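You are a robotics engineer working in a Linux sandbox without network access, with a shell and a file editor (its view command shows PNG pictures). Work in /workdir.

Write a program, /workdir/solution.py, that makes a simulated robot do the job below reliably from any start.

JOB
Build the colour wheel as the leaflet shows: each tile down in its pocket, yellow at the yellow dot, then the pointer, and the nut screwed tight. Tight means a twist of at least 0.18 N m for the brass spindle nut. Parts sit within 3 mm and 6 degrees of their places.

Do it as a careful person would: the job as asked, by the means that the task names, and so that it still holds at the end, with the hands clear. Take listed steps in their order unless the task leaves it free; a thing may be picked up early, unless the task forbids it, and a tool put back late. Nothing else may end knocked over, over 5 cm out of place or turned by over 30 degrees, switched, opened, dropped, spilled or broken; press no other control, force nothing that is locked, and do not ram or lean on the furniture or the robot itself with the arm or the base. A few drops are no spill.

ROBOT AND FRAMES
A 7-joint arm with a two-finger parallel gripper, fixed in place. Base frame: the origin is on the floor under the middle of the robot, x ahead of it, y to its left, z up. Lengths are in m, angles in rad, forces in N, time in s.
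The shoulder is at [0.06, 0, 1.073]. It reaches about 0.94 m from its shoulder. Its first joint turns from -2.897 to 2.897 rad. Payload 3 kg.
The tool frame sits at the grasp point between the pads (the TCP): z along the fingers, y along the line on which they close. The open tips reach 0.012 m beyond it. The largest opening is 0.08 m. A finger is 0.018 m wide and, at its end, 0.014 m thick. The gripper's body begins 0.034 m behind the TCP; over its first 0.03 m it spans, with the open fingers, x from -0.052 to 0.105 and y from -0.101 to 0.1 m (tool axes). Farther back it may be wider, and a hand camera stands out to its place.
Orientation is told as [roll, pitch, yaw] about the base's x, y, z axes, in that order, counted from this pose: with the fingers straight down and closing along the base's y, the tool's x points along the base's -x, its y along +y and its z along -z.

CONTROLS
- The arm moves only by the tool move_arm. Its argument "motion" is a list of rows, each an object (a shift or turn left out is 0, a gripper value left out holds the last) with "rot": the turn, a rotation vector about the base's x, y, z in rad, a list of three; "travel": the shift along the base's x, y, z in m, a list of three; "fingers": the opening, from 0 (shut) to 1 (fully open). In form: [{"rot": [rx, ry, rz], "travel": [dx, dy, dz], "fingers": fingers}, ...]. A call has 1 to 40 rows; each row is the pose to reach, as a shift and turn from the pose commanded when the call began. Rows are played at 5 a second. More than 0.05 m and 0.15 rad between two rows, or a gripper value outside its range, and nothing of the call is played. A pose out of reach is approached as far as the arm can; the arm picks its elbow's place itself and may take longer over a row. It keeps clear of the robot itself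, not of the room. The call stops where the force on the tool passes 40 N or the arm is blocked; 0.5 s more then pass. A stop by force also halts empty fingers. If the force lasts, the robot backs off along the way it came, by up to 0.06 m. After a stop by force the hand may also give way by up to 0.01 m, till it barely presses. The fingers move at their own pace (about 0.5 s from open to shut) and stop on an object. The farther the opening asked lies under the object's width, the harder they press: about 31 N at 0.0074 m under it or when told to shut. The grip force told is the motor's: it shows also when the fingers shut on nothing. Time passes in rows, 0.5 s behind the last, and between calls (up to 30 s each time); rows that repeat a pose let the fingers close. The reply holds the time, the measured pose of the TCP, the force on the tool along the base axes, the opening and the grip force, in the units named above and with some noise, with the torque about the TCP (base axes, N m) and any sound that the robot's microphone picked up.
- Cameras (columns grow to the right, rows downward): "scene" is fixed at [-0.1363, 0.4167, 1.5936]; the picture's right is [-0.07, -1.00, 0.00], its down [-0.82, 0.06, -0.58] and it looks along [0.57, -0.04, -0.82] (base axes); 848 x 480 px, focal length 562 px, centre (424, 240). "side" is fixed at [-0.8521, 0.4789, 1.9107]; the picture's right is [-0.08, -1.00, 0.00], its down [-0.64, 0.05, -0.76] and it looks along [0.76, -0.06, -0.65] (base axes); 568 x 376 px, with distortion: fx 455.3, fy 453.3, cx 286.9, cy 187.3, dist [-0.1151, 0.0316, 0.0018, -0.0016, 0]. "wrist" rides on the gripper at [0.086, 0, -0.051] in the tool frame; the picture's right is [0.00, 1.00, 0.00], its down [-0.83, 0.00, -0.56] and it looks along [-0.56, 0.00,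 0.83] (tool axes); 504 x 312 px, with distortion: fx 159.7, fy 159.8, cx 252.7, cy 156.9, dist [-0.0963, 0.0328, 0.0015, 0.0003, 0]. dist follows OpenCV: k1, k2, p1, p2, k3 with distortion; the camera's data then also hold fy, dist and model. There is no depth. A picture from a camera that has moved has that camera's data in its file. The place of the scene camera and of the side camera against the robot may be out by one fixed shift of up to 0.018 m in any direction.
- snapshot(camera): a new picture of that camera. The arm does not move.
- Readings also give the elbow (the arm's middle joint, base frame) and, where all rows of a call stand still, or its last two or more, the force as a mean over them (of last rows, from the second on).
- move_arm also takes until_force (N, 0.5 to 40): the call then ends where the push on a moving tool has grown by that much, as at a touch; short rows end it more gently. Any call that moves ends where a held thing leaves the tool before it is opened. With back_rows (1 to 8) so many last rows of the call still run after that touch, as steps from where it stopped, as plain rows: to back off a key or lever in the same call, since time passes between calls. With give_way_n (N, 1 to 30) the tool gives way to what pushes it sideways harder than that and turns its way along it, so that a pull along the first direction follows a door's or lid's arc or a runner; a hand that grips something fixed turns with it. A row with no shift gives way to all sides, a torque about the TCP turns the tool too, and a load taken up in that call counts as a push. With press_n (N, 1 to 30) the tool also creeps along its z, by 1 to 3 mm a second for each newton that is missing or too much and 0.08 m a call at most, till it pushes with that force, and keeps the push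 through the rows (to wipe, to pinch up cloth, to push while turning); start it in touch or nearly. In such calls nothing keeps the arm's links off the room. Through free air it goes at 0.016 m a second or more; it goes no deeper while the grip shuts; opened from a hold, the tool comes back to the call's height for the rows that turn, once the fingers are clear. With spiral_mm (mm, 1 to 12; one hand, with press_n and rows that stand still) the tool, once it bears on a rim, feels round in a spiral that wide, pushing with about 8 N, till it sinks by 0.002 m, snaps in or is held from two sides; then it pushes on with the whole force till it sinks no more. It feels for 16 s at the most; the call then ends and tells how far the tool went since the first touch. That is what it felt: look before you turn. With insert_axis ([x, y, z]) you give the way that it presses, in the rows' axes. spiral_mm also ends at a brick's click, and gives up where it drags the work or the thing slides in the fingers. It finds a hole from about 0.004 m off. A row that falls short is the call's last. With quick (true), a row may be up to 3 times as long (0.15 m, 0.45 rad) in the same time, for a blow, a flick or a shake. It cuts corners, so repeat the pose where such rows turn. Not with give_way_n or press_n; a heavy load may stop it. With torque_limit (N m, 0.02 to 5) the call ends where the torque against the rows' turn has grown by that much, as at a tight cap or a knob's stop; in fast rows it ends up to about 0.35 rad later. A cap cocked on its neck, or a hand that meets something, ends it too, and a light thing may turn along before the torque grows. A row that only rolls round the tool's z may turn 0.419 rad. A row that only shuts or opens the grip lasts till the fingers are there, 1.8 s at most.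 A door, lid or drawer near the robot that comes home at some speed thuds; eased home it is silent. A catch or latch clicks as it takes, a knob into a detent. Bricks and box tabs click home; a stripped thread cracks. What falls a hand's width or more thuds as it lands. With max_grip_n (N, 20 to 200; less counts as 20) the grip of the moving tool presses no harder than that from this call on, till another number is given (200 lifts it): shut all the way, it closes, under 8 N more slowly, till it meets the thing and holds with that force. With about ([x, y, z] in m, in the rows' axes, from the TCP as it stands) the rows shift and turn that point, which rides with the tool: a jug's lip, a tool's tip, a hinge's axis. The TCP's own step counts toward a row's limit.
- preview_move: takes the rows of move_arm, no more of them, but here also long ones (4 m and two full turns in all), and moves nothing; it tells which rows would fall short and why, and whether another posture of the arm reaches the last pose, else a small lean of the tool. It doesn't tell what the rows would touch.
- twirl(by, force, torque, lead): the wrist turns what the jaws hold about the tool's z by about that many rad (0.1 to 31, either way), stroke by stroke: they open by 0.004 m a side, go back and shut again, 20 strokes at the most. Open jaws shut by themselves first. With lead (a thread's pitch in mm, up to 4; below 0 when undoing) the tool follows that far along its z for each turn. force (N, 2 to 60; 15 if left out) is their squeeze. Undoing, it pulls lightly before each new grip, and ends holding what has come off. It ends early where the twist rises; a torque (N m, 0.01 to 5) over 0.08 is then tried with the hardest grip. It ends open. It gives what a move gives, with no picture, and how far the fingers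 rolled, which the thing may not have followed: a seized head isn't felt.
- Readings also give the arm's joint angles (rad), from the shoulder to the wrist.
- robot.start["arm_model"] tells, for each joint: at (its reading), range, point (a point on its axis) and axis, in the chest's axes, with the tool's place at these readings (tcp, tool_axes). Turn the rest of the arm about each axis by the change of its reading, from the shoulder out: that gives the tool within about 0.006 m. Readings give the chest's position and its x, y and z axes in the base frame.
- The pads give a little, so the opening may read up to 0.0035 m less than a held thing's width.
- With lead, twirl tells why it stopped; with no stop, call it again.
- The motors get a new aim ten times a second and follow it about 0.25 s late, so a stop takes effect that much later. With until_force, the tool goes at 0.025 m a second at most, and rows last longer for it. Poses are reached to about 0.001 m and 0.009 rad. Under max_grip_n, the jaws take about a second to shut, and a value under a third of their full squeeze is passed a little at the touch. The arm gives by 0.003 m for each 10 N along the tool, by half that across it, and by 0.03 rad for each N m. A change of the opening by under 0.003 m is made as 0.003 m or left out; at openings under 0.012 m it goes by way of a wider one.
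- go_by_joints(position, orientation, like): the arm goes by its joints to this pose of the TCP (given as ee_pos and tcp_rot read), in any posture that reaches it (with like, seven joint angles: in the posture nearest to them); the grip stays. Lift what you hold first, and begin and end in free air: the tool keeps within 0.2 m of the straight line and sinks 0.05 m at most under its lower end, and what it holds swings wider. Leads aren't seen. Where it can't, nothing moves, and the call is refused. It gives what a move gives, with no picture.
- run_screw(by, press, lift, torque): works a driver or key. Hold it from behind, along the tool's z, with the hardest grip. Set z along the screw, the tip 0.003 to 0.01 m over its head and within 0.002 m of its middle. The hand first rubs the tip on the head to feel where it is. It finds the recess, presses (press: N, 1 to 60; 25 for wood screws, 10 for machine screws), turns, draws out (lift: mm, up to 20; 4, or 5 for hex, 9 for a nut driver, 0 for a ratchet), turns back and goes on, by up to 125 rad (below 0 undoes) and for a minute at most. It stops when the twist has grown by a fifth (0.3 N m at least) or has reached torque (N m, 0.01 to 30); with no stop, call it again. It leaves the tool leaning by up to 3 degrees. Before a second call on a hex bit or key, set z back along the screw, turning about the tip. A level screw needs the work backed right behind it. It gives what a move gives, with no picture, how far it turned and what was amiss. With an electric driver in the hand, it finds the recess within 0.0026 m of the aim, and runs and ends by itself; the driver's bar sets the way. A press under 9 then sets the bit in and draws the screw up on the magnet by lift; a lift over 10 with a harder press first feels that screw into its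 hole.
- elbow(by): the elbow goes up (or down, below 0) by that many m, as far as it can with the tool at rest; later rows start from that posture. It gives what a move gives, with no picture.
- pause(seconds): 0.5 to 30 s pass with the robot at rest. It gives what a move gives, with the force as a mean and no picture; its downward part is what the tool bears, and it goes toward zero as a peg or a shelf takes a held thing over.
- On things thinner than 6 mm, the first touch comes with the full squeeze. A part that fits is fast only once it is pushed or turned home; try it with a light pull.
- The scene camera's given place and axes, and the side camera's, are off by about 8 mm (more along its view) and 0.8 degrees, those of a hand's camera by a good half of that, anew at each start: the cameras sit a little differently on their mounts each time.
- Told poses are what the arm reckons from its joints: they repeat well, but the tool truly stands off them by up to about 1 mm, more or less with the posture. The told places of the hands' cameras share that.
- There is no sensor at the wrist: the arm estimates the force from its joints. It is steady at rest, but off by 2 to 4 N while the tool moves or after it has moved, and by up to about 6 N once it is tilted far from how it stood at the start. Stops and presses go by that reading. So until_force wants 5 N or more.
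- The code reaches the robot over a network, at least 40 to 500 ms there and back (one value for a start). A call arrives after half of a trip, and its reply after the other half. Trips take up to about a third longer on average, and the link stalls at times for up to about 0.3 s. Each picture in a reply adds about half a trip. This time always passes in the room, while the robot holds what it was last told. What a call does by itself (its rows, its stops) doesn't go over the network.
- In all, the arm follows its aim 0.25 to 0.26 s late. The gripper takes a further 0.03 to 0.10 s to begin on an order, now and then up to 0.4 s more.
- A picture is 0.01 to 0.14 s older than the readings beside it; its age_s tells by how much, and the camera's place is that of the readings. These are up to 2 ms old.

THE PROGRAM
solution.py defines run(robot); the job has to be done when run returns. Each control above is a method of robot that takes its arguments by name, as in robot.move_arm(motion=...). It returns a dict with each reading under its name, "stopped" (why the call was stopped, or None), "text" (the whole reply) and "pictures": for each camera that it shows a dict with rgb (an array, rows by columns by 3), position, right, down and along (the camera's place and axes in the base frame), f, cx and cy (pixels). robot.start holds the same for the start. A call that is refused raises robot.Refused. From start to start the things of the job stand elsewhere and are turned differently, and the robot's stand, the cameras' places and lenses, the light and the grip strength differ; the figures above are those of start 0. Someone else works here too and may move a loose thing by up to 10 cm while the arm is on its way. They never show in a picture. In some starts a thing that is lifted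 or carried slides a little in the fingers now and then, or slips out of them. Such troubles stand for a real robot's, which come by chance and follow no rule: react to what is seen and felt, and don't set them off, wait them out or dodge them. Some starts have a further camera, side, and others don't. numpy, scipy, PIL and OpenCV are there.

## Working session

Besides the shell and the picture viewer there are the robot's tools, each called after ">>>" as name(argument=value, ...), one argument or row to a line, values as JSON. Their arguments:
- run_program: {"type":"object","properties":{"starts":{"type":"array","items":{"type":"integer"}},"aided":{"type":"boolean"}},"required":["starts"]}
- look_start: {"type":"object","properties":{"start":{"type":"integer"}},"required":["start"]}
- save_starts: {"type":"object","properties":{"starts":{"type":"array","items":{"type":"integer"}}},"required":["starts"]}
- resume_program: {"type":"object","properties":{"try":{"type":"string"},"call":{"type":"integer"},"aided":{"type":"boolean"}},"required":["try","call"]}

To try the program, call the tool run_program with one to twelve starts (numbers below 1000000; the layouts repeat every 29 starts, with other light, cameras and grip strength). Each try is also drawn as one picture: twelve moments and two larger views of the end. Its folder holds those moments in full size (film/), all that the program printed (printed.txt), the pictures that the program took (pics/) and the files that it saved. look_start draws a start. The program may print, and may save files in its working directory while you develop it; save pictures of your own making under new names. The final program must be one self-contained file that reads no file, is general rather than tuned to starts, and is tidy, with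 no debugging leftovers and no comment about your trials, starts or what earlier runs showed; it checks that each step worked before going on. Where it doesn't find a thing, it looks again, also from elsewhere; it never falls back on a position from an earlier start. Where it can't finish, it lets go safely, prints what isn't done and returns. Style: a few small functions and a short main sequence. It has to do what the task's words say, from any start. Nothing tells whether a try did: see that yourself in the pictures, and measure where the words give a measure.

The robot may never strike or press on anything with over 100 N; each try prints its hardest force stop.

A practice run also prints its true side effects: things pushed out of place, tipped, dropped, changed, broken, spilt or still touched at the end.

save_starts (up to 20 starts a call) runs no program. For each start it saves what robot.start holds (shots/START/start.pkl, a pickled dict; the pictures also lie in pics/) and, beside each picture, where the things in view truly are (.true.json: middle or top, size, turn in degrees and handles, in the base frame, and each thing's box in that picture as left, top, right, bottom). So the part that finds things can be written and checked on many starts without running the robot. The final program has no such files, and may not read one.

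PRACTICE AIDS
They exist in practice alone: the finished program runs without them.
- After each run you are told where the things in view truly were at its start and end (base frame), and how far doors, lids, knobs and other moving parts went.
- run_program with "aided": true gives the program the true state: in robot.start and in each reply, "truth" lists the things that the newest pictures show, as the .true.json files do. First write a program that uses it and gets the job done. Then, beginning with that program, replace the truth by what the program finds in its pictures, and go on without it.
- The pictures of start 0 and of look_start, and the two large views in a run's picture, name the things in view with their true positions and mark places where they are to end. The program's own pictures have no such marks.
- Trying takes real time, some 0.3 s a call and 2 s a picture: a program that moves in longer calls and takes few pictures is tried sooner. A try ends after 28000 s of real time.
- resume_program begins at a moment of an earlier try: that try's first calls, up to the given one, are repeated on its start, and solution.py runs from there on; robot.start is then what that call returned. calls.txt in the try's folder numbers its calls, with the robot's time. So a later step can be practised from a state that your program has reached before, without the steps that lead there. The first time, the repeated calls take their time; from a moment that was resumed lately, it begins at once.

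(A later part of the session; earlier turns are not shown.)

```bash
cd /workdir; cat src/d_bench.py
```

```text
# ---------------------------------------------------------------- the bench, and finding things on it

SURVEY_HEIGHT = 0.34
PIN_HEIGHT = 0.1
BERTH = 6 * MM  # the room that the hand leaves to things that are not of the kit
LYING = [3 * MM, 3 * MM, 0, 0, 0, 0.1]  # the slack of a thing that lies flat at a known height
TRAY_SLACK, MOUNT_SLACK = [0.01, 0.01, 0.01, 0, 0, 0.05], [5 * MM] * 3 + [0.01] * 3
ANYHOW = [4 * MM, 4 * MM, 6 * MM, 0.12, 0.12, 0.12]
SPINDLE = np.array([[x, y, z] for x, y in polygon(4 * MM, 8) for z in np.linspace(SPINDLE_SHOULDER, SPINDLE_TOP, 4)])
TRAY_BODY = Shape("tray", [Prism(polygon(TRAY_RADIUS), 0, TRAY_TOP - 1 * MM), *tray_shape([]).solids], None, None)


class Bench:
    """What is known of the bench: the tray, the parts, and whatever else stands there."""

    def __init__(self):
        self.parts, self.tray, self.height = parts_list(), None, BENCH_HEIGHT
        self.others = np.zeros((0, 3))  # points on things that are not of the kit
        self.pins = np.zeros((0, 3))  # where low things could carry pins that are too thin to be seen
        self.area = np.zeros((0, 2))  # places that are known to be on the bench
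        self.held = self.grip = None  # the part in the hand, and its pose in the tool frame
        self.grip_is_sure = False
        self.jaws_middle = 0.0  # where the hand camera sees it, along the tool's y

    def under(self, pose):
        return frame(*pose[:2, 3], self.height)

    def lies_flat(self, part):
        return abs(part.pose[2, 3] - self.height) < 0.1 * MM and tilt(part.pose) < 0.1 * DEG

    def is_stray(self, part):
        return part.lost or not self.lies_flat(part)

    def open_pockets(self):
        return [(p.shape.kind, heading(p.seat)) for p in self.parts if p.shape.kind in POCKETS and not p.seated]

    def tray_model(self):
        return tray_shape(self.open_pockets())

    def seat(self, part):
        part.pose, part.lost, part.seated = self.tray @ part.seat, False, True

    def move_tray(self, pose):
        self.tray = pose
        for part in self.parts:
            if part.seated:
                part.pose = pose @ part.seat

    def loose(self):
        return [p for p in self.parts if not p.seated and p is not self.held]

    def lying(self, but=None):
        return [p for p in self.parts if p.pose is not None and p not in (but, self.held)]

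    def blockers(self, near, but=None):
        """The shapes and poses of the parts that may hide things near a pose."""
        return [(p.shape, p.pose) for p in self.lying(but) if distance(p.pose, near) < 0.15]

    def obstacles(self, but=None, berth=BERTH):
        """Points to keep clear of, with the berth that each needs as a fourth column."""
        groups = [(self.others[self.others[:, 2] > self.height + LOW_THING], berth)]
        groups += [(apply(p.pose, p.shape.corners()), 1.5 * MM) for p in self.lying(but)]
        if but is not None and not self.lies_flat(but):  # the fingers may have to go down between other things
            near = self.blockers(but.pose, but) + [(self.tray_model(), self.tray)]
            edges = np.vstack([apply(pose, shape.edges[:, :3]) for shape, pose in near])
            groups += [(edges[np.linalg.norm(edges - but.pose[:3, 3], axis=1) < 75 * MM], 0.5 * MM)]
        if self.tray is not None:
            top = rim(polygon(TRAY_RADIUS, 60), TRAY_TOP, spacing=1)[:, :3]
            groups += [(apply(self.tray, top), 1.5 * MM), (apply(self.tray, SPINDLE), 4 * MM)]
        return np.vstack([np.c_[points, np.full(len(points), room)] for points, room in groups])


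def survey(arm, bench, centre):
    """Takes two rows of pictures from high above the kit: one on the near side, one on the far side."""
    angle, out, z = bearing(centre), radius(centre), bench.height + SURVEY_HEIGHT
    sweep, rows = np.linspace(0.39, -0.39, 7) / out, []
    for stances in ([polar_stance(angle + a, out - 0.09, z, 0.5, 0) for a in sweep],
                    [polar_stance(angle - 0.85 * a, out + 0.06, z, 0.75, np.pi) for a in sweep]):
        rows.append([])
        for stance in stances:
            travel(arm, bench, stance, 0)
            rows[-1].append(arm.look())
    return rows


def look_around(arm, bench, spot):
    """Pictures of a spot from three sides, from as near as the hand can safely get."""
    obstacles, angle, views = bench.obstacles(), bearing(spot), []
    for wind in sorted((-1.2, 0.9, 3.0), key=lambda w: abs(angle + w - arm.aim[5])):
        for back, height in itertools.product(np.arange(0.01, 0.2, 0.02), (0.14, 0.17, 0.2)):
            stance = polar_stance(angle, radius(spot) - back, bench.height + height, 0, wind)
            if reachable(stance) and leeway(stance, obstacles, MAX_OPENING).min() > 12 * MM:
                travel(arm, bench, stance, MAX_OPENING)
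                views.append(arm.look())
                break
    if not views:
        raise Trouble("the hand camera cannot be brought to look there")
    return views


def sight_tray(robot, bench, attempt):
    """Roughly where the tray is, as a fixed camera sees it."""
    cameras = [name for name in ("scene", "side") if name in robot.start["pictures"]]
    camera = cameras[attempt % len(cameras)]
    view = View(robot.snapshot(camera=camera)["pictures"][camera])
    pose, score = match(bench.tray_model(), [view], frame(0.3, 0, bench.height), 0.7, 3 * MM, step=10 * DEG)[0]
    if score < 0.3 or not 0.3 < radius(pose[:, 3]) < 0.8:
        raise Trouble(f"the {camera} camera does not show the tray")
    return pose


def calibrate(shape, pose, near_views, high_views):
    """Fits the tray and the hand camera's mount together, and corrects the views. Returns the pose and the mount."""
    views, best = near_views + high_views, (0, None, None)
    for guess in sorted(itertools.product(np.arange(-2, 3) * 7 * MM, repeat=3), key=np.linalg.norm):
        for view in near_views:
            view.remount(frame(*guess))
        fitted, agreement = fit(shape, pose, near_views, TRAY_SLACK, (8, 6, 4, 3, 2), mount_slack=MOUNT_SLACK)
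        best = max(best, (agreement, fitted, views[0].mount), key=lambda trial: trial[0])
        if agreement > 0.93:
            break
    if best[0] < 0.75:
        raise Trouble("the tray could not be measured")
    for view in views:
        view.remount(best[2])
    return fit(shape, best[1], views, TRAY_SLACK, mount_slack=MOUNT_SLACK)[0], views[0].mount


def measure_tray(arm, bench, rough, high_views):
    """Measures the tray from four sides, and turns its x axis to the yellow dot. Returns the new pictures."""
    shape = bench.tray_model()
    pose = match(shape, high_views, bench.under(rough), 0.1, step=3 * DEG)[0][0]
    angle, out, views = bearing(pose[:, 3]), radius(pose[:, 3]), []
    arm.go(polar_stance(angle, out - 0.05, arm.aim[2], 0.45, np.pi))
    for short, height, pitch, wind in ((0.05, 0.19, 0.45, np.pi), (0.03, 0.16, 0, 1.5),
                                       (0.02, 0.16, 0.4, 0), (0.03, 0.16, 0, -1.5)):
        arm.go(polar_stance(angle, out - short, bench.height + height, pitch, wind))
        views.append(arm.look())
    pose, arm.mount = calibrate(shape, pose, views, high_views)
    dot = rim(polygon(6 * MM, 12), POCKET_FLOOR)[:, :3] + [33 * MM, 0, 0]
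    hues = np.array([colour_at(views, shape, pose @ frame(yaw=k * 120 * DEG), dot)[0] for k in range(3)])
    wanted = [COLOURS[colour][0] for colour in ("yellow", "blue", "red")]
    errors = [abs(wrap(np.roll(hues, -k) - wanted, 360)).max() for k in range(3)]
    if min(errors) > 35:
        raise Trouble("the tray's dots could not be read")
    bench.tray, bench.height = pose @ frame(yaw=np.argmin(errors) * 120 * DEG), pose[2, 3]
    return views


def track_tray(bench, views, in_hand=()):
    """Measures the loose tray again. The views are made to agree on it, as their errors differ with the posture."""
    shape, start, slack = bench.tray_model(), bench.tray, [2 * MM, 2 * MM, 1 * MM, 0, 0, 0.02]
    blockers = [(s, pose) for s, pose in [*bench.blockers(start), *in_hand] if s.kind != "ring" or bench.open_pockets()]
    for _ in range(2):
        pose = fit(shape, start, views, slack, blockers=blockers)[0]
        singles = [fit(shape, pose, [view], slack, (2, 1.5, 1.2), blockers) for view in views]
        if np.median([agreement for _, agreement in singles]) > 0.55:
            for view, (single, _) in zip(views, singles):
                view.remount(inverse(view.told) @ pose @ inverse(single) @ view.pose)
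            return bench.move_tray(pose)
        found = match(shape, views, bench.under(bench.tray), 0.12, step=3 * DEG)[0][0]
        turn = wrap(heading(found) - heading(start), 120 * DEG) if bench.open_pockets() else 0
        start = bench.under(found) @ frame(yaw=heading(start) + turn)
    raise Trouble("the tray is not to be seen where it was")


def colour_error(part, colour):
    """How far a colour is from a part's; over 1 it is not that part's."""
    hue, saturation, value = colour
    if part.hue is None:
        return (saturation * value / 0.25) ** 2
    return (wrap(hue - part.hue, 360) / 20) ** 2 + (saturation < 0.15)


@dataclass
class Sighting:
    kind: str
    pose: np.ndarray
    quality: float
    colour: np.ndarray


def sightings(bench, shape, views, near, half, count):
    """The likely places of a shape that lies flat on the bench."""
    found = []
    for pose, score in match(shape, views, bench.under(near), half, count=count):
        if score > 0.25 and distance(pose, bench.tray) > TRAY_RADIUS:
            pose, agreement = fit(shape, pose, views, LYING, blockers=[(TRAY_BODY, bench.tray)])
            if agreement > 0.62:
                found.append(Sighting(shape.kind, pose, score * agreement, body_colour(views, shape, pose)))
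    return found


def mismatch(part, seen):
    """How badly a sighting suits a part; at 1 it is not that part."""
    if seen.kind != part.shape.kind or not part.lost and distance(seen.pose, part.pose) > 15 * MM:
        return 1
    return min(1, colour_error(part, seen.colour) + 0.3 * part.lost + 0.5 * (1 - seen.quality))


def identify(bench, sets_of_views, near, half, least_quality=0.25):
    """Looks for the lost parts on a square of the bench, and notes where they lie."""
    parts, found = bench.loose(), []
    for _, (first, *rest) in itertools.groupby(parts, lambda p: p.shape.kind):
        for views in sets_of_views:
            found += sightings(bench, first.shape, views, near, half, len(rest) + 7)
    found = [s for s in found if s.quality > least_quality
             and all(s.quality >= other.quality or distance(s.pose, other.pose) > 25 * MM for other in found)]
    costs = np.array([[mismatch(part, seen) for seen in found] for part in parts]).reshape(len(parts), -1)
    for i, j in zip(*linear_sum_assignment(costs)):
        if costs[i, j] < 1 and parts[i].lost:
            parts[i].pose, parts[i].colour, parts[i].lost = found[j].pose, found[j].colour, False


def is_sunk(bench, shape, pose):
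    """Whether a thing at this pose would reach into the bench or the tray's bottom."""
    corners = apply(pose, shape.corners())
    over_tray = np.linalg.norm(corners[:, :2] - bench.tray[:2, 3], axis=1) < TRAY_RADIUS - 4 * MM
    return (corners[:, 2] < bench.height + over_tray * POCKET_FLOOR - 3 * MM).any()


def can_rest(bench, part, pose):
    """Whether a part at this pose would neither be sunk in other things nor hang in the air."""
    things = np.vstack([bench.pins, *(apply(other.pose, other.shape.corners()) for other in bench.lying(part))])
    tops = things[np.linalg.norm(things[:, :2] - pose[:2, 3], axis=1) < 70 * MM, 2]
    ground = bench.height + TRAY_TOP * (distance(pose, bench.tray) < TRAY_RADIUS)
    return (apply(pose, part.shape.corners())[:, 2].min() < np.r_[tops, ground].max() + 5 * MM
            and not is_sunk(bench, part.shape, pose)
            and all(np.linalg.norm(other.pose[:3, 3] - pose[:3, 3]) > 8 * MM for other in bench.lying(part)))


def likeness(bench, part, view):
    """How much each pixel looks like a part, from 0 to 1. Known parts of a like colour count as undecided."""
    hue, saturation, _ = cv2.split(cv2.cvtColor(view.rgb.astype(np.float32) / 255, cv2.COLOR_RGB2HSV))
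    palest = 0.35 if abs(part.hue - WOOD_HUE) < 20 else 0.15
    alike = np.exp(-(wrap(hue - part.hue, 360) / 14) ** 2) * np.clip((saturation - palest) / 0.2, 0, 1)
    for other in bench.lying(part):
        if other.hue and abs(wrap(other.hue - part.hue, 360)) < 25:
            alike[cv2.dilate(silhouette(view, other.shape, other.pose), None) > 0] *= 0.45
    return np.where(view.shows(np.dstack(np.indices(alike.shape)[::-1])), alike, 0.4)


def colour_spots(views, images, centre, count=3):
    """The places near a pose at which the views agree best on the likeness in their images."""
    grid = np.array([square_grid(centre, 0.18, 4 * MM, z) for z in np.arange(12, 70, 6) * MM])
    score = np.mean([[sample(image, view.project(level)) for level in grid] for view, image in zip(views, images)], 0)
    score = gaussian_filter(score ** 3, (0.5, 2.5, 2.5), mode="nearest")
    for _ in range(count):
        spot = grid.reshape(-1, 3)[score.argmax()]
        score[np.linalg.norm(grid[..., :2] - spot[:2], axis=-1) < 35 * MM] = 0
        yield spot


def guesses_by_colour(bench, part, views):
    """Lists of poses, turned any way, at which a part's silhouettes cover its colour and little else."""
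    images, random = [likeness(bench, part, view) for view in views], np.random.default_rng(part.attempts)
    gains, body = [np.float32(image - 0.4) for image in images], part.shape.solids[0]
    from_middle = frame(z=-(body.low + body.high) / 2)

    def cover(middle):
        masks = [silhouette(view, part.shape, middle @ from_middle) for view in views]
        return sum(cv2.mean(gain, mask)[0] * cv2.countNonZero(mask) for gain, mask in zip(gains, masks))

    def climb(middle, spreads):
        best = cover(middle), middle
        for spread in spreads:
            trial = best[1] @ frame(*random.normal(0, spread, 6) * [3 * MM, 3 * MM, 3 * MM, 0.15, 0.15, 0.15])
            best = max(best, (cover(trial), trial), key=lambda scored: scored[0])
        return best

    for spot in colour_spots(views, images, bench.under(part.pose)):
        middles = [frame(*spot, *turn) for turn in Rotation.random(600, random).as_euler("xyz")]
        for spreads, kept in (((), 60), ([1] * 25, 20), (np.linspace(0.8, 0.15, 90), 16)):
            ranked = sorted((climb(middle @ frame(roll=flip), spreads) for middle in middles for flip in (0, np.pi)),
                            key=lambda scored: -scored[0])[:kept]
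            middles = [middle for _, middle in ranked]
        yield [middle @ from_middle for score, middle in ranked if score > 0.88 * ranked[0][0]]


def guesses_by_edges(bench, part, views):
    """Lists of leaning poses near its last one at which a part's outline matches a picture."""
    leans = [(0, 0)] + [(lean * DEG, k * 2 * np.pi / count) for lean, count in ((13, 6), (26, 12)) for k in range(count)]
    planes = [bench.under(part.pose) @ frame(z=z, pitch=lean, yaw=way)
              for z in np.arange(-12, 90, 20) * MM for lean, way in leans]
    for view in views:
        found = [(score, pose) for plane in planes for pose, score in match(part.shape, [view], plane, 0.12, count=3)
                 if not is_sunk(bench, part.shape, frame(z=15 * MM) @ pose)
                 and colour_error(part, body_colour([view], part.shape, pose)) < 0.5]
        best = sorted(found, key=lambda scored: -scored[0])[:20]
        yield [fit(part.shape, pose, [view], ANYHOW, (4, 3, 2))[0] for _, pose in best]


def find_askew(bench, part, views):
    """Looks near its last place for a part that leans, is overturned or lies on other things. Returns its pose or None."""
    shape, blockers, best = part.shape, bench.blockers(part.pose, part) + [(TRAY_BODY, bench.tray)], (0.62, None)
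    for guesses in (guesses_by_colour if part.hue else guesses_by_edges)(bench, part, views):
        for guess in guesses:
            pose, agreement = fit(shape, guess, views, ANYHOW, (4 if part.hue else 8, 4, 3, 2, 1.5, 1.2), blockers)
            agreement += 0.03 * pose[2, 2]  # upside down, it has fewer edges that could disagree
            if colour_error(part, body_colour(views, shape, pose)) > 0.5:
                agreement -= 0.15 if shape.kind == "nut" else 1  # brass mirrors the colours round it
            if agreement > best[0] and can_rest(bench, part, pose):
                best = agreement, pose
        if best[0] > 0.7:
            break
    return best[1]


def possible_pins(bench, cell=6 * MM):
    """Points high over the broad, low things that are not of the kit."""
    tall = bench.others[bench.others[:, 2] > bench.height + LOW_THING, :2]
    places = np.unique((bench.others[:, :2] / cell).round(), axis=0) * cell
    places = places[cKDTree(tall).query(places)[0] > 40 * MM]
    places = places[cKDTree(places).query_ball_point(places, 20 * MM, return_length=True) > 17]
    return np.c_[places, np.full(len(places), bench.height + PIN_HEIGHT)]


def take_stock(bench, rows, more_views=()):
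    """Notes from a survey where the loose parts lie and what else stands in the arm's way."""
    identify(bench, [[*rows[0], *rows[1], *more_views]], bench.tray, 0.6)
    if any(part.lost for part in bench.loose()):  # it may be hidden from most sides
        identify(bench, [pair for row in rows for pair in zip(row, row[1:])], bench.tray, 0.6, least_quality=0.6)
    places = np.array([p.pose[:2, 3] for p in bench.lying()] + list(bench.tray[:2, 3] + polygon(TRAY_RADIUS - 20 * MM, 36)))
    bench.area = np.r_[bench.area, places]
    points = standing_things(rows, bench.height)
    of_the_kit = (cKDTree(places).query(points[:, :2])[0] < 45 * MM) & (points[:, 2] < bench.height + LOW_THING)
    of_the_kit |= np.linalg.norm(points[:, :2] - bench.tray[:2, 3], axis=1) < TRAY_RADIUS
    bench.others = np.unique(np.r_[bench.others, shell(points[~of_the_kit], bench.height)].round(6), axis=0)
    bench.pins = possible_pins(bench)


def explore(arm, bench):
    """Finds the tray, the parts, and what else stands on the bench."""
    for attempt in range(4):
        try:
            rough = sight_tray(arm.robot, bench, attempt)
            rows = survey(arm, bench, rough[:, 3])
            return take_stock(bench, rows, measure_tray(arm, bench, rough, rows[0] + rows[1]))
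        except Trouble as trouble:
            print(f"{trouble}; looking again")
    raise Trouble("the tray was not found")
```

```bash
cd /workdir; cat src/c_arm.py src/e_plan.py
```

```text
# ---------------------------------------------------------------- the arm

SHOULDER = np.array([0.06, 0.0, 1.073])
UPPER_ARM, FOREARM, FOREARM_BEND, WRIST_OFFSET, TOOL_LENGTH = 0.3266, 0.3928, 12.1 * DEG, 0.088, 0.207
FINGERS_DOWN = np.diag([-1.0, 1.0, -1.0, 1.0])
MAX_OPENING = 0.08
WIND_RANGE = (-1.65, 3.3)  # the tool's yaw less the arm's bearing that the last joint allows
TOUCH = 8  # N

# Boxes round the robot, each as its lowest and highest corner in mm.
HAND_BOXES = [((-22, -102, -100), (22, 102, -34)), ((-32, -102, -100), (32, 102, -55)),
              ((-52, -15, -90), (0, 15, -50)), ((0, -15, -100), (105, 15, -45)), ((-45, -90, -160), (45, 45, -100))]
WRIST_BOXES = [((-48, -46, -52), (132, 46, 82))]
FOREARM_BOXES = [((-330, -56, -55), (0, 130, 55)), ((0, 0, -45), (50, 130, 45))]


def tool_pose(stance):
    return frame(*stance) @ FINGERS_DOWN


def bearing(point):
    return np.arctan2(point[1] - SHOULDER[1], point[0] - SHOULDER[0])


def radius(point):
    return np.linalg.norm(point[:2] - SHOULDER[:2])


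def polar_stance(angle, distance_out, z, pitch, wind):
    return np.r_[SHOULDER[:2] + distance_out * np.array([np.cos(angle), np.sin(angle)]), z, 0, pitch, angle + wind]


def stance_of(tool, near_yaw=None):
    """The stance of a tool pose, wound as near to the given yaw as can be, or else within the wrist's range."""
    stance = np.r_[tool[:3, 3], Rotation.from_matrix((tool @ FINGERS_DOWN)[:3, :3]).as_euler("xyz")]
    near_yaw = bearing(stance) + np.mean(WIND_RANGE) if near_yaw is None else near_yaw
    stance[5] = near_yaw + wrap(stance[5] - near_yaw)
    return stance


def raised(stance, by):
    return stance + by * np.eye(6)[2]


def between(start, goal, step):
    """Evenly spaced stances after the start, up to the goal."""
    count = int(max(np.linalg.norm(goal[:3] - start[:3]) / step, abs(goal[3:] - start[3:]).sum() / 0.14)) + 1
    return np.linspace(start, goal, count + 1)[1:]


def links(tool):
    """The frames of the wrist and the forearm with the elbow up, and the reach that is left."""
    along, flange = tool[:3, 2], tool[:3, 3] - TOOL_LENGTH * tool[:3, 2]
    left = unit(np.cross(UP, flange - SHOULDER))
    hinge = unit(left - along * (left @ along))
    for _ in range(3):
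        centre = flange - WRIST_OFFSET * np.cross(along, hinge)
        stretch = np.linalg.norm(centre - SHOULDER)
        dip = np.arccos(min(1, (stretch ** 2 + FOREARM ** 2 - UPPER_ARM ** 2) / (2 * stretch * FOREARM)))
        forearm = Rotation.from_rotvec(left * (dip + FOREARM_BEND)).apply((centre - SHOULDER) / stretch)
        across = np.cross(forearm, along)
        hinge = unit(np.copysign(1, across @ left) * across + 0.2 * (left - along * (left @ along)))
    frames = [np.r_[np.c_[x, hinge, np.cross(x, hinge), centre], [[0, 0, 0, 1]]]
              for x in (np.cross(along, hinge), unit(forearm - hinge * (forearm @ hinge)))]
    return *frames, UPPER_ARM + FOREARM - stretch


def finger_boxes(opening):
    inner = opening / 2 / MM
    for half, thickness, back, tip in ((9, 16, -8, 12), (11, 28, -34, -8)):
        yield (-half, inner, back), (half, inner + thickness, tip)
        yield (-half, -inner - thickness, back), (half, -inner, tip)


def robot_boxes(stance, opening=None):
    """The frames of the hand, the wrist and the forearm, each with its boxes. The fingers count if they have an opening."""
    tool = tool_pose(stance)
    fingers = [] if opening is None else list(finger_boxes(opening))
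    return zip((tool, *links(tool)[:2]), (HAND_BOXES + fingers, WRIST_BOXES, FOREARM_BOXES))


def box_corners(boxes):
    return np.array([corner for box in boxes for corner in itertools.product(*zip(*box))]) * MM


def gaps(stance, points, opening, load=None):
    """How far each point is from the robot and from its load, which is a shape and its pose in the tool frame."""
    nearest = np.full(len(points), np.inf)
    for pose, boxes in robot_boxes(stance, opening):
        local = pose[:3, :3].T @ (points[:, :3] - pose[:3, 3]).T / MM
        for low, high in np.array(boxes)[..., None]:
            nearest = np.minimum(nearest, ((local - np.clip(local, low, high)) ** 2).sum(0))
    nearest = np.sqrt(nearest) * MM
    for solid in load[0].solids if load else ():
        local = apply(inverse(tool_pose(stance) @ load[1]), points[:, :3])
        nearest = np.minimum(nearest, (local @ solid.normals.T - solid.offsets).max(1))
    return nearest


def lowest(stance):
    """The height of the robot's lowest corner, the fingers aside."""
    return min(apply(pose, box_corners(boxes))[:, 2].min() for pose, boxes in robot_boxes(stance))


def reachable(stance):
    wind = stance[5] - bearing(stance)
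    margin = 0.8 * abs(np.sin(stance[4]) * np.sin(wind))  # a sideways lean turns the last joint too
    return WIND_RANGE[0] + margin < wind < WIND_RANGE[1] - margin and links(tool_pose(stance))[2] > 4 * MM


class Arm:
    """Keeps the last reading and the last commanded stance."""

    def __init__(self, robot):
        self.robot, self.reading, self.mount = robot, robot.start, np.eye(4)
        self.aim = self.wound_stance()

    def wound_stance(self):
        """The measured stance, with the wrist's winding read from the last joint."""
        return stance_of(self.tool, bearing(self.reading["ee_pos"]) - self.reading["joint angles"][6])

    @property
    def tool(self):
        return tool_pose([*self.reading["ee_pos"], *self.reading["tcp_rot"]])

    @property
    def stance(self):
        return stance_of(self.tool, self.aim[5])

    @property
    def opening(self):
        return self.reading["width"]

    def call(self, control, **arguments):
        try:
            self.reading = getattr(self.robot, control)(**arguments)
        except self.robot.Refused as refusal:
            raise Trouble(f"{control} was refused ({refusal})") from refusal

    def play(self, stances, opening=None, **options):
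        """Plays stances as the rows of one call. Returns why it was stopped, if it was."""
        rows, start = [], frame(*self.aim)
        for stance in stances:
            turn = Rotation.from_matrix((frame(*stance) @ inverse(start))[:3, :3]).as_rotvec()
            rows.append({"travel": (stance[:3] - self.aim[:3]).tolist(), "rot": turn.tolist()})
            if opening is not None:
                rows[-1]["fingers"] = float(np.clip(opening / MAX_OPENING, 0, 1))
        self.call("move_arm", motion=rows, **options)
        self.aim = stances[-1].copy()
        stopped = self.reading["stopped"]
        if stopped and "row's line" in stopped:
            way = unit(self.aim[:3] - start[:3, 3])
            self.aim[:3] += way * (way @ (self.stance - self.aim)[:3])
        elif stopped or "press_n" in options:
            self.aim = self.stance
        return stopped

    def move(self, goal, opening=None, step=0.04, path=None, **options):
        """Goes to a stance, straight or by a path. Returns why it was stopped, if it was."""
        path = between(self.aim, goal, step) if path is None else path
        for leg in np.array_split(path, (len(path) + 19) // 20):
            if self.play(leg, opening, **options):
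                return self.reading["stopped"]

    def go(self, goal, opening=None, step=0.04, path=None):
        """Moves through free air and makes sure that the tool arrives."""
        stopped = self.move(goal, opening, step, path)
        is_free = not stopped and np.linalg.norm(self.reading["force"]) < TOUCH
        if is_free and (self.elbow_swing() > 0.08 or not self.arrived(goal)):
            self.call("elbow", by=0.1)
            self.aim = self.stance
            stopped = self.move(goal, opening, step)
        if stopped or not self.arrived(goal):
            self.aim = self.stance
            raise Trouble(f"the arm did not get there ({stopped or 'out of reach'})")

    def elbow_swing(self):
        """How far the elbow has strayed from the upright plane through the shoulder and the wrist."""
        return abs(unit(np.cross(UP, links(self.tool)[0][:3, 3] - SHOULDER)) @ (self.reading["elbow"] - SHOULDER))

    def arrived(self, goal):
        miss = abs(self.stance - goal)
        return miss[:3].max() < 4 * MM and miss[3:].max() < 0.04

    def grip(self, opening):
        self.play([self.aim], opening)

    def twirl(self, by, **options):
        """Turns the nut, clockwise above 0. Returns why it was stopped, if it was."""
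        self.call("twirl", by=by, lead=float(np.copysign(THREAD_PITCH_MM, by)), **options)
        self.aim = self.wound_stance()
        return self.reading["stopped"]

    def look(self):
        return View(self.robot.snapshot(camera="wrist")["pictures"]["wrist"], self.mount, self.tool, self.opening)


# ---------------------------------------------------------------- planning

PICK_HOVER, PLACE_HOVER = 60 * MM, 40 * MM
CARRY_HEIGHT = 40 * MM  # a part that slips out this low over the bench hardly ever tumbles
SHIFTS, PITCHES, MOST_LEAN = (0, -28 * MM, 28 * MM), np.arange(-35, 51, 5) * DEG, 60 * DEG
PLAY, RELEASE_GAP = 24 * MM, 10 * MM  # by how much the fingers open to take hold, and to let go
EMPTY = 7 * MM  # fingers that shut further than this hold nothing


@dataclass
class Grasp:
    """How a part is taken by its knob, or what serves as one."""
    shape: Shape
    yaw: float  # of the tool against the part
    pitch: float  # the tool's lean about the closing line
    shift: float  # along that line
    play: float
    rise: float  # by how much the fingers hold higher than usual

    def widths(self):
        """The least and the most to which the fingers should shut."""
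        return self.shape.grip_width - 2 * MM, self.shape.grip_width + 6 * MM

    def opening(self):
        return min(MAX_OPENING, self.shape.grip_width + self.play + 1.6 * abs(self.shift))

    def tool(self, shut=False):
        """The tool in the part's frame. A leaning tool holds with the corners of its tips."""
        lean = np.sin(self.pitch)
        offset = frame(min(10 * MM * lean, 7.5 * MM), 0 if shut else self.shift,
                       self.shape.grip_height + self.rise + 3 * MM * abs(lean))
        return frame(yaw=self.yaw) @ offset @ frame(pitch=self.pitch) @ FINGERS_DOWN


@dataclass
class Pinch(Grasp):
    """How a part is taken across its whole body, however it lies. Its yaw and pitch count from the base frame."""
    pose: np.ndarray

    def sides(self):
        across = apply(frame(yaw=-self.yaw) @ self.pose, self.shape.corners())[:, 1]
        return across.min(), across.max()

    def widths(self):
        return EMPTY, np.ptp(self.sides()) + 3 * MM

    def opening(self):
        return np.ptp(self.sides()) + self.play

    def tool(self, shut=False):
        lying = frame(yaw=-self.yaw) @ self.pose
        x, _, z = apply(lying, self.shape.solids[0].corners.mean(0))
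        return inverse(lying) @ frame(x, np.mean(self.sides()), z, 0, self.pitch) @ FINGERS_DOWN @ frame(z=-self.rise)


def lean_and_skew(grip):
    """How far a part's axis is turned about the closing line, and how much it points along that line."""
    return wrap(np.arctan2(grip[0, 2], -grip[2, 2]) - np.pi / 2) + np.pi / 2, abs(grip[1, 2])


def can_be_righted(grip):
    """Whether leaning the hand would stand a part up far enough to fall upright."""
    lean, skew = lean_and_skew(grip)
    return lean < MOST_LEAN + 75 * DEG and skew < 0.5


def leeway(stance, obstacles, opening, load=None):
    """By how much the robot clears the berth of each obstacle point near it."""
    near = obstacles[np.linalg.norm(obstacles[:, :2] - stance[:2], axis=1) < 0.4]
    return np.r_[gaps(stance, near, opening, load) - near[:, 3], 1]


def hazard(bench, obstacles, stance, opening):
    """How cramped it is to come down to a stance; infinite where it cannot be done."""
    if not reachable(stance) or lowest(stance) < bench.height + 4 * MM:
        return np.inf
    room = np.min([leeway(raised(stance, by), obstacles, opening) for by in (0, PICK_HOVER / 2, PICK_HOVER)], 0)
    if room.min() <= 0:
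        return np.inf
    pins = bench.pins[np.linalg.norm(bench.pins[:, :2] - stance[:2], axis=1) < 0.25]
    others = bench.others[np.linalg.norm(bench.others[:, :2] - stance[:2], axis=1) < 0.25]
    return (0.1 * np.exp(-gaps(stance, pins, opening) / (4 * MM)).sum()
            + 0.5 * np.log1p(np.exp(-gaps(stance, others, opening) / (12 * MM)).sum())
            + 1.5 * np.log1p(np.exp(-room / (5 * MM)).sum()))


def shuts_freely(bench, obstacles, stance, grasp):
    """Whether the fingers stay over the bench and meet nothing else as they shut on a part."""
    fingers = apply(tool_pose(stance), box_corners(finger_boxes(grasp.opening())))
    sweep = np.arange(np.mean(grasp.widths()), grasp.opening(), 24 * MM)
    return fingers[:, 2].min() > bench.height + 1 * MM and all(leeway(stance, obstacles, w).min() > 0 for w in sweep)


def grasps(shape, pitches=(0,), shifts=SHIFTS, play=PLAY, rises=(0,)):
    yaws = np.linspace(0, 2 * np.pi, 48 if any(pitches) else shape.flats or 36, endpoint=False)
    return [Grasp(shape, *choice) for choice in itertools.product(yaws, pitches, shifts, [play], rises)]


def pinches(shape, pose, play=16 * MM, most_skew=0.2):
    choices = itertools.product(np.arange(48) * 7.5 * DEG, np.arange(-50, 31, 10) * DEG, [0], [play], (0, 5 * MM))
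    every = (Pinch(shape, *choice, pose) for choice in choices)
    return [pinch for pinch in every if lean_and_skew(inverse(pinch.tool()))[1] <= most_skew]


def pick_options(bench, part, pose, candidates, berth=BERTH):
    """The grasps by which a part at this pose can be picked up, each with its cost, the best first."""
    obstacles, options = bench.obstacles(part, berth), []
    for grasp in candidates:
        stance = stance_of(pose @ grasp.tool())
        cost = hazard(bench, obstacles, stance, grasp.opening()) if grasp.opening() <= MAX_OPENING else np.inf
        if np.isfinite(cost) and shuts_freely(bench, obstacles, stance, grasp):
            lean, skew = lean_and_skew(grip := inverse(grasp.tool()))
            cost += 3 * np.exp(-links(tool_pose(stance))[2] / (10 * MM))
            cost += max(2 * lean, -5 * lean, 8 * (lean - 1)) if can_be_righted(grip) else 20 + 5 * abs(grasp.pitch)
            cost += 100 * abs(grasp.shift) + 400 * abs(grasp.rise) + 5 * abs(stance[3]) + 8 * skew
            cost += 4 if isinstance(grasp, Pinch) else 4 * np.sin(part.shape.flats * grasp.yaw / 2) ** 2
            cost += sum(1.5 * np.exp(-(wrap(grasp.yaw - yaw) / 0.4) ** 2) for yaw in part.tried)
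            options.append((cost, grasp))
    return sorted(options, key=lambda option: option[0])


def direct_grasp(bench, part, pose):
    """The best upright grasp that takes a part from this pose to its seat, or None."""
    obstacles, best = bench.obstacles(part), (np.inf, None)
    for cost, grasp in pick_options(bench, part, pose, grasps(part.shape)):
        if cost < best[0]:
            start, end = (stance_of(p @ grasp.tool(shut=True)) for p in (pose, bench.tray @ part.seat))
            cost += hazard(bench, obstacles, end, part.shape.grip_width + RELEASE_GAP) + 0.3 * abs(end[5] - start[5])
            cost += 0.3 * abs(end[5] - bearing(end) - np.mean(WIND_RANGE))
            best = min(best, (cost, grasp), key=lambda option: option[0])
    return best[1]


def any_grasp(bench, part):
    """The best grasp that only has to fetch a part from where it lies, or None."""
    shape = part.shape
    if bench.lies_flat(part):
        tiers = [grasps(shape), grasps(shape, PITCHES)]
    else:
        pitches = tilt(part.pose) + np.arange(-50, 31, 10) * DEG
        pitches = pitches[(pitches > -35 * DEG) & (pitches < (90 if shape.kind in POCKETS else 50) * DEG)]
        pitches = np.r_[pitches, -pitches[pitches > 0].clip(0, 35 * DEG)]
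        tiers = [grasps(shape, pitches, [0], play, rises) + pinches(shape, part.pose, play, skew)
                 for play, rises, skew in ((16 * MM, [0], 0.2), (8 * MM, [0, 5 * MM], 1))]
    for candidates, berth in [*((tier, BERTH) for tier in tiers), (tiers[-1], -4 * MM)]:
        if options := pick_options(bench, part, part.pose, candidates, berth):
            return options[0][1]


def lying_over(bench, part):
    """The parts that would be in the way if this one were lifted."""
    local = inverse(part.pose)
    below = apply(local, part.pose[:3, 3] - 10 * UP)
    return [other for other in bench.lying(part) if distance(other.pose, part.pose) < 0.1 and any(
        solid.hides(apply(local @ other.pose @ frame(z=-6 * MM), other.shape.edges[:, :3]), below, -2 * MM).any()
        for solid in part.shape.solids)]


def fits_to_seat(bench):
    """Whether the held part can be seated as it is held."""
    part = bench.held
    stance = stance_of(bench.tray @ part.seat @ inverse(bench.grip))
    return (bench.grip_is_sure and abs(stance[3:5]).max() < 5 * DEG and reachable(stance)
            and leeway(stance, bench.obstacles(), part.shape.grip_width + RELEASE_GAP).min() > -1.5 * MM)


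def release_grip(shape, grip):
    """The grip as if the part lay flat where it is let go. An overturned one is stood up as far as the hand can lean."""
    lean, skew = lean_and_skew(grip)
    if lean < MOST_LEAN and skew < 0.05:
        return grip
    flat = inverse(frame(pitch=min(lean, MOST_LEAN) * can_be_righted(grip)) @ FINGERS_DOWN)
    hand = apply(inverse(flat), box_corners(HAND_BOXES)) - 10 * MM * UP
    fingers = apply(inverse(flat), box_corners(finger_boxes(0))) - 1 * MM * UP
    return flat @ frame(z=np.r_[apply(inverse(flat) @ grip, shape.corners()), hand, fingers][:, 2].min())


def bench_spots(bench, spacing):
    """A grid of places on the bench, among the parts."""
    grid = square_grid(bench.under(bench.tray), 0.6, spacing).reshape(-1, 3)
    return grid[Delaunay(bench.area).find_simplex(grid[:, :2]) >= 0]


def free_spot(bench, grip, tool, opening):
    """A pose on the bench where the held part can be let go in this grip, and from which it can be taken further."""
    part, lying = bench.held, inverse(grip) @ bench.grip
    obstacles, size = bench.obstacles(part), np.hypot(*part.shape.corners()[:, :2].T).max()
    spots = bench_spots(bench, 20 * MM)
    spots = spots[cKDTree(np.r_[obstacles[:, :2], bench.others[:, :2]]).query(spots[:, :2])[0] > size + 12 * MM]
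    spots = [s for s in spots if np.linalg.norm(s - bench.tray[:3, 3]) > TRAY_RADIUS and radius(s) < 0.77]
    righting = [] if can_be_righted(bench.grip) else [
        pinch for pinch in pinches(part.shape, lying) if can_be_righted(inverse(pinch.tool()))]
    for turn in (0, 0.4, -0.4, 0.8, -0.8, 1.6, -1.6, 2.4, -2.4, 3.1):
        for spot in sorted(spots, key=lambda s: np.linalg.norm(s - tool[:3, 3]))[:40]:
            pose = frame(*spot, yaw=heading(tool @ grip) + bearing(spot) - bearing(tool[:, 3]) + turn)
            if hazard(bench, obstacles, stance_of(pose @ inverse(grip)), opening + RELEASE_GAP) < 4 and (
                    len(pick_options(bench, part, pose @ lying, righting)) > 6 if righting
                    else direct_grasp(bench, part, pose)):
                return pose
    raise Trouble(f"there is no free spot for the {part.name}")


def routes(bench, start, goal):
    """Ways between two stances, the low and short ones first. Those with a stop turn the hand there."""
    stops = [] if bench.tray is None else sorted(
        bench_spots(bench, 50 * MM)[:, :2], key=lambda s: np.linalg.norm(s - start[:2]) + np.linalg.norm(s - goal[:2]))
    for z in sorted({max(start[2], goal[2], bench.height + h) for h in (0.088, 0.13, 0.2, SURVEY_HEIGHT)}):
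        up, over = raised(start, z - start[2]), raised(goal, z - goal[2])
        yield [start, up, over, goal]
        for stop in stops:
            yield [start, up, np.r_[stop, up[2:]], np.r_[stop, over[2:]], over, goal]


def sagging(bench, start, goal, obstacles, opening):
    """The path between two stances, lowered where there is room so that the held part would not fall far."""
    obstacles = np.r_[obstacles, np.c_[bench.others, np.full(len(bench.others), BERTH)]]
    path, load = between(start, goal, 24 * MM), (bench.held.shape, bench.grip)

    def room(stance):
        height = apply(tool_pose(stance) @ bench.grip, bench.held.shape.corners())[:, 2].min() - bench.height
        sags = np.linspace(0, max(0, height - CARRY_HEIGHT), 1 + int(height / (12 * MM)))
        clear = itertools.takewhile(lambda s: leeway(raised(stance, -s), obstacles, opening, load).min() > 7 * MM, sags)
        return max(clear, default=0)

    halves = [room(stance) for stance in np.linspace(start, goal, 2 * len(path) + 1)[1:]]
    sags = np.array([0, *(min(halves[2 * i:2 * i + 3]) for i in range(len(path) - 1)), 0])
    ramps = 25 * MM * abs(np.subtract.outer(np.arange(len(sags)), np.arange(len(sags))))
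    return path - np.outer((sags + ramps).min(1)[1:], np.eye(6)[2])


def travel(arm, bench, goal, opening=None):
    """Brings the tool to a stance by a way that is clear. Only near its ends may the way be cramped."""
    pins = [np.c_[bench.pins - drop * UP, np.full(len(bench.pins), 1 * MM)] for drop in (0, 15 * MM, 30 * MM)]
    obstacles, width = np.vstack([bench.obstacles(), *pins]), max(arm.opening, opening or 0)
    load = bench.held and (bench.held.shape, bench.grip)
    ends = [(s[:2], leeway(s, obstacles, width, load).min() - 1 * MM) for s in (arm.aim, goal)]

    def is_clear(stance, widening):
        needed = min(7 * MM, *(room + widening * np.linalg.norm(stance[:2] - end) for end, room in ends))
        return links(tool_pose(stance))[2] > 0 and leeway(stance, obstacles, width, load).min() > needed

    for widening, route in itertools.product((0.2, 0.02), routes(bench, arm.aim, goal)):
        stops = [s for s, later in zip(route[1:], route[2:])
                 if min(abs(s - later).max(), abs(s - arm.aim).max()) > 4 * MM] + [goal]
        stances = np.vstack([between(a, b, 12 * MM) for a, b in zip([arm.aim] + stops, stops)])
        if all(is_clear(stance, widening) for stance in [*stances[::5], *stances]):
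            for stance in stops:
                is_carry = load and np.linalg.norm(stance[:2] - arm.aim[:2]) > 60 * MM
                arm.go(stance, opening, path=sagging(bench, arm.aim, stance, obstacles, width) if is_carry else None)
            return
    raise Trouble("there is no clear way for the arm")
```

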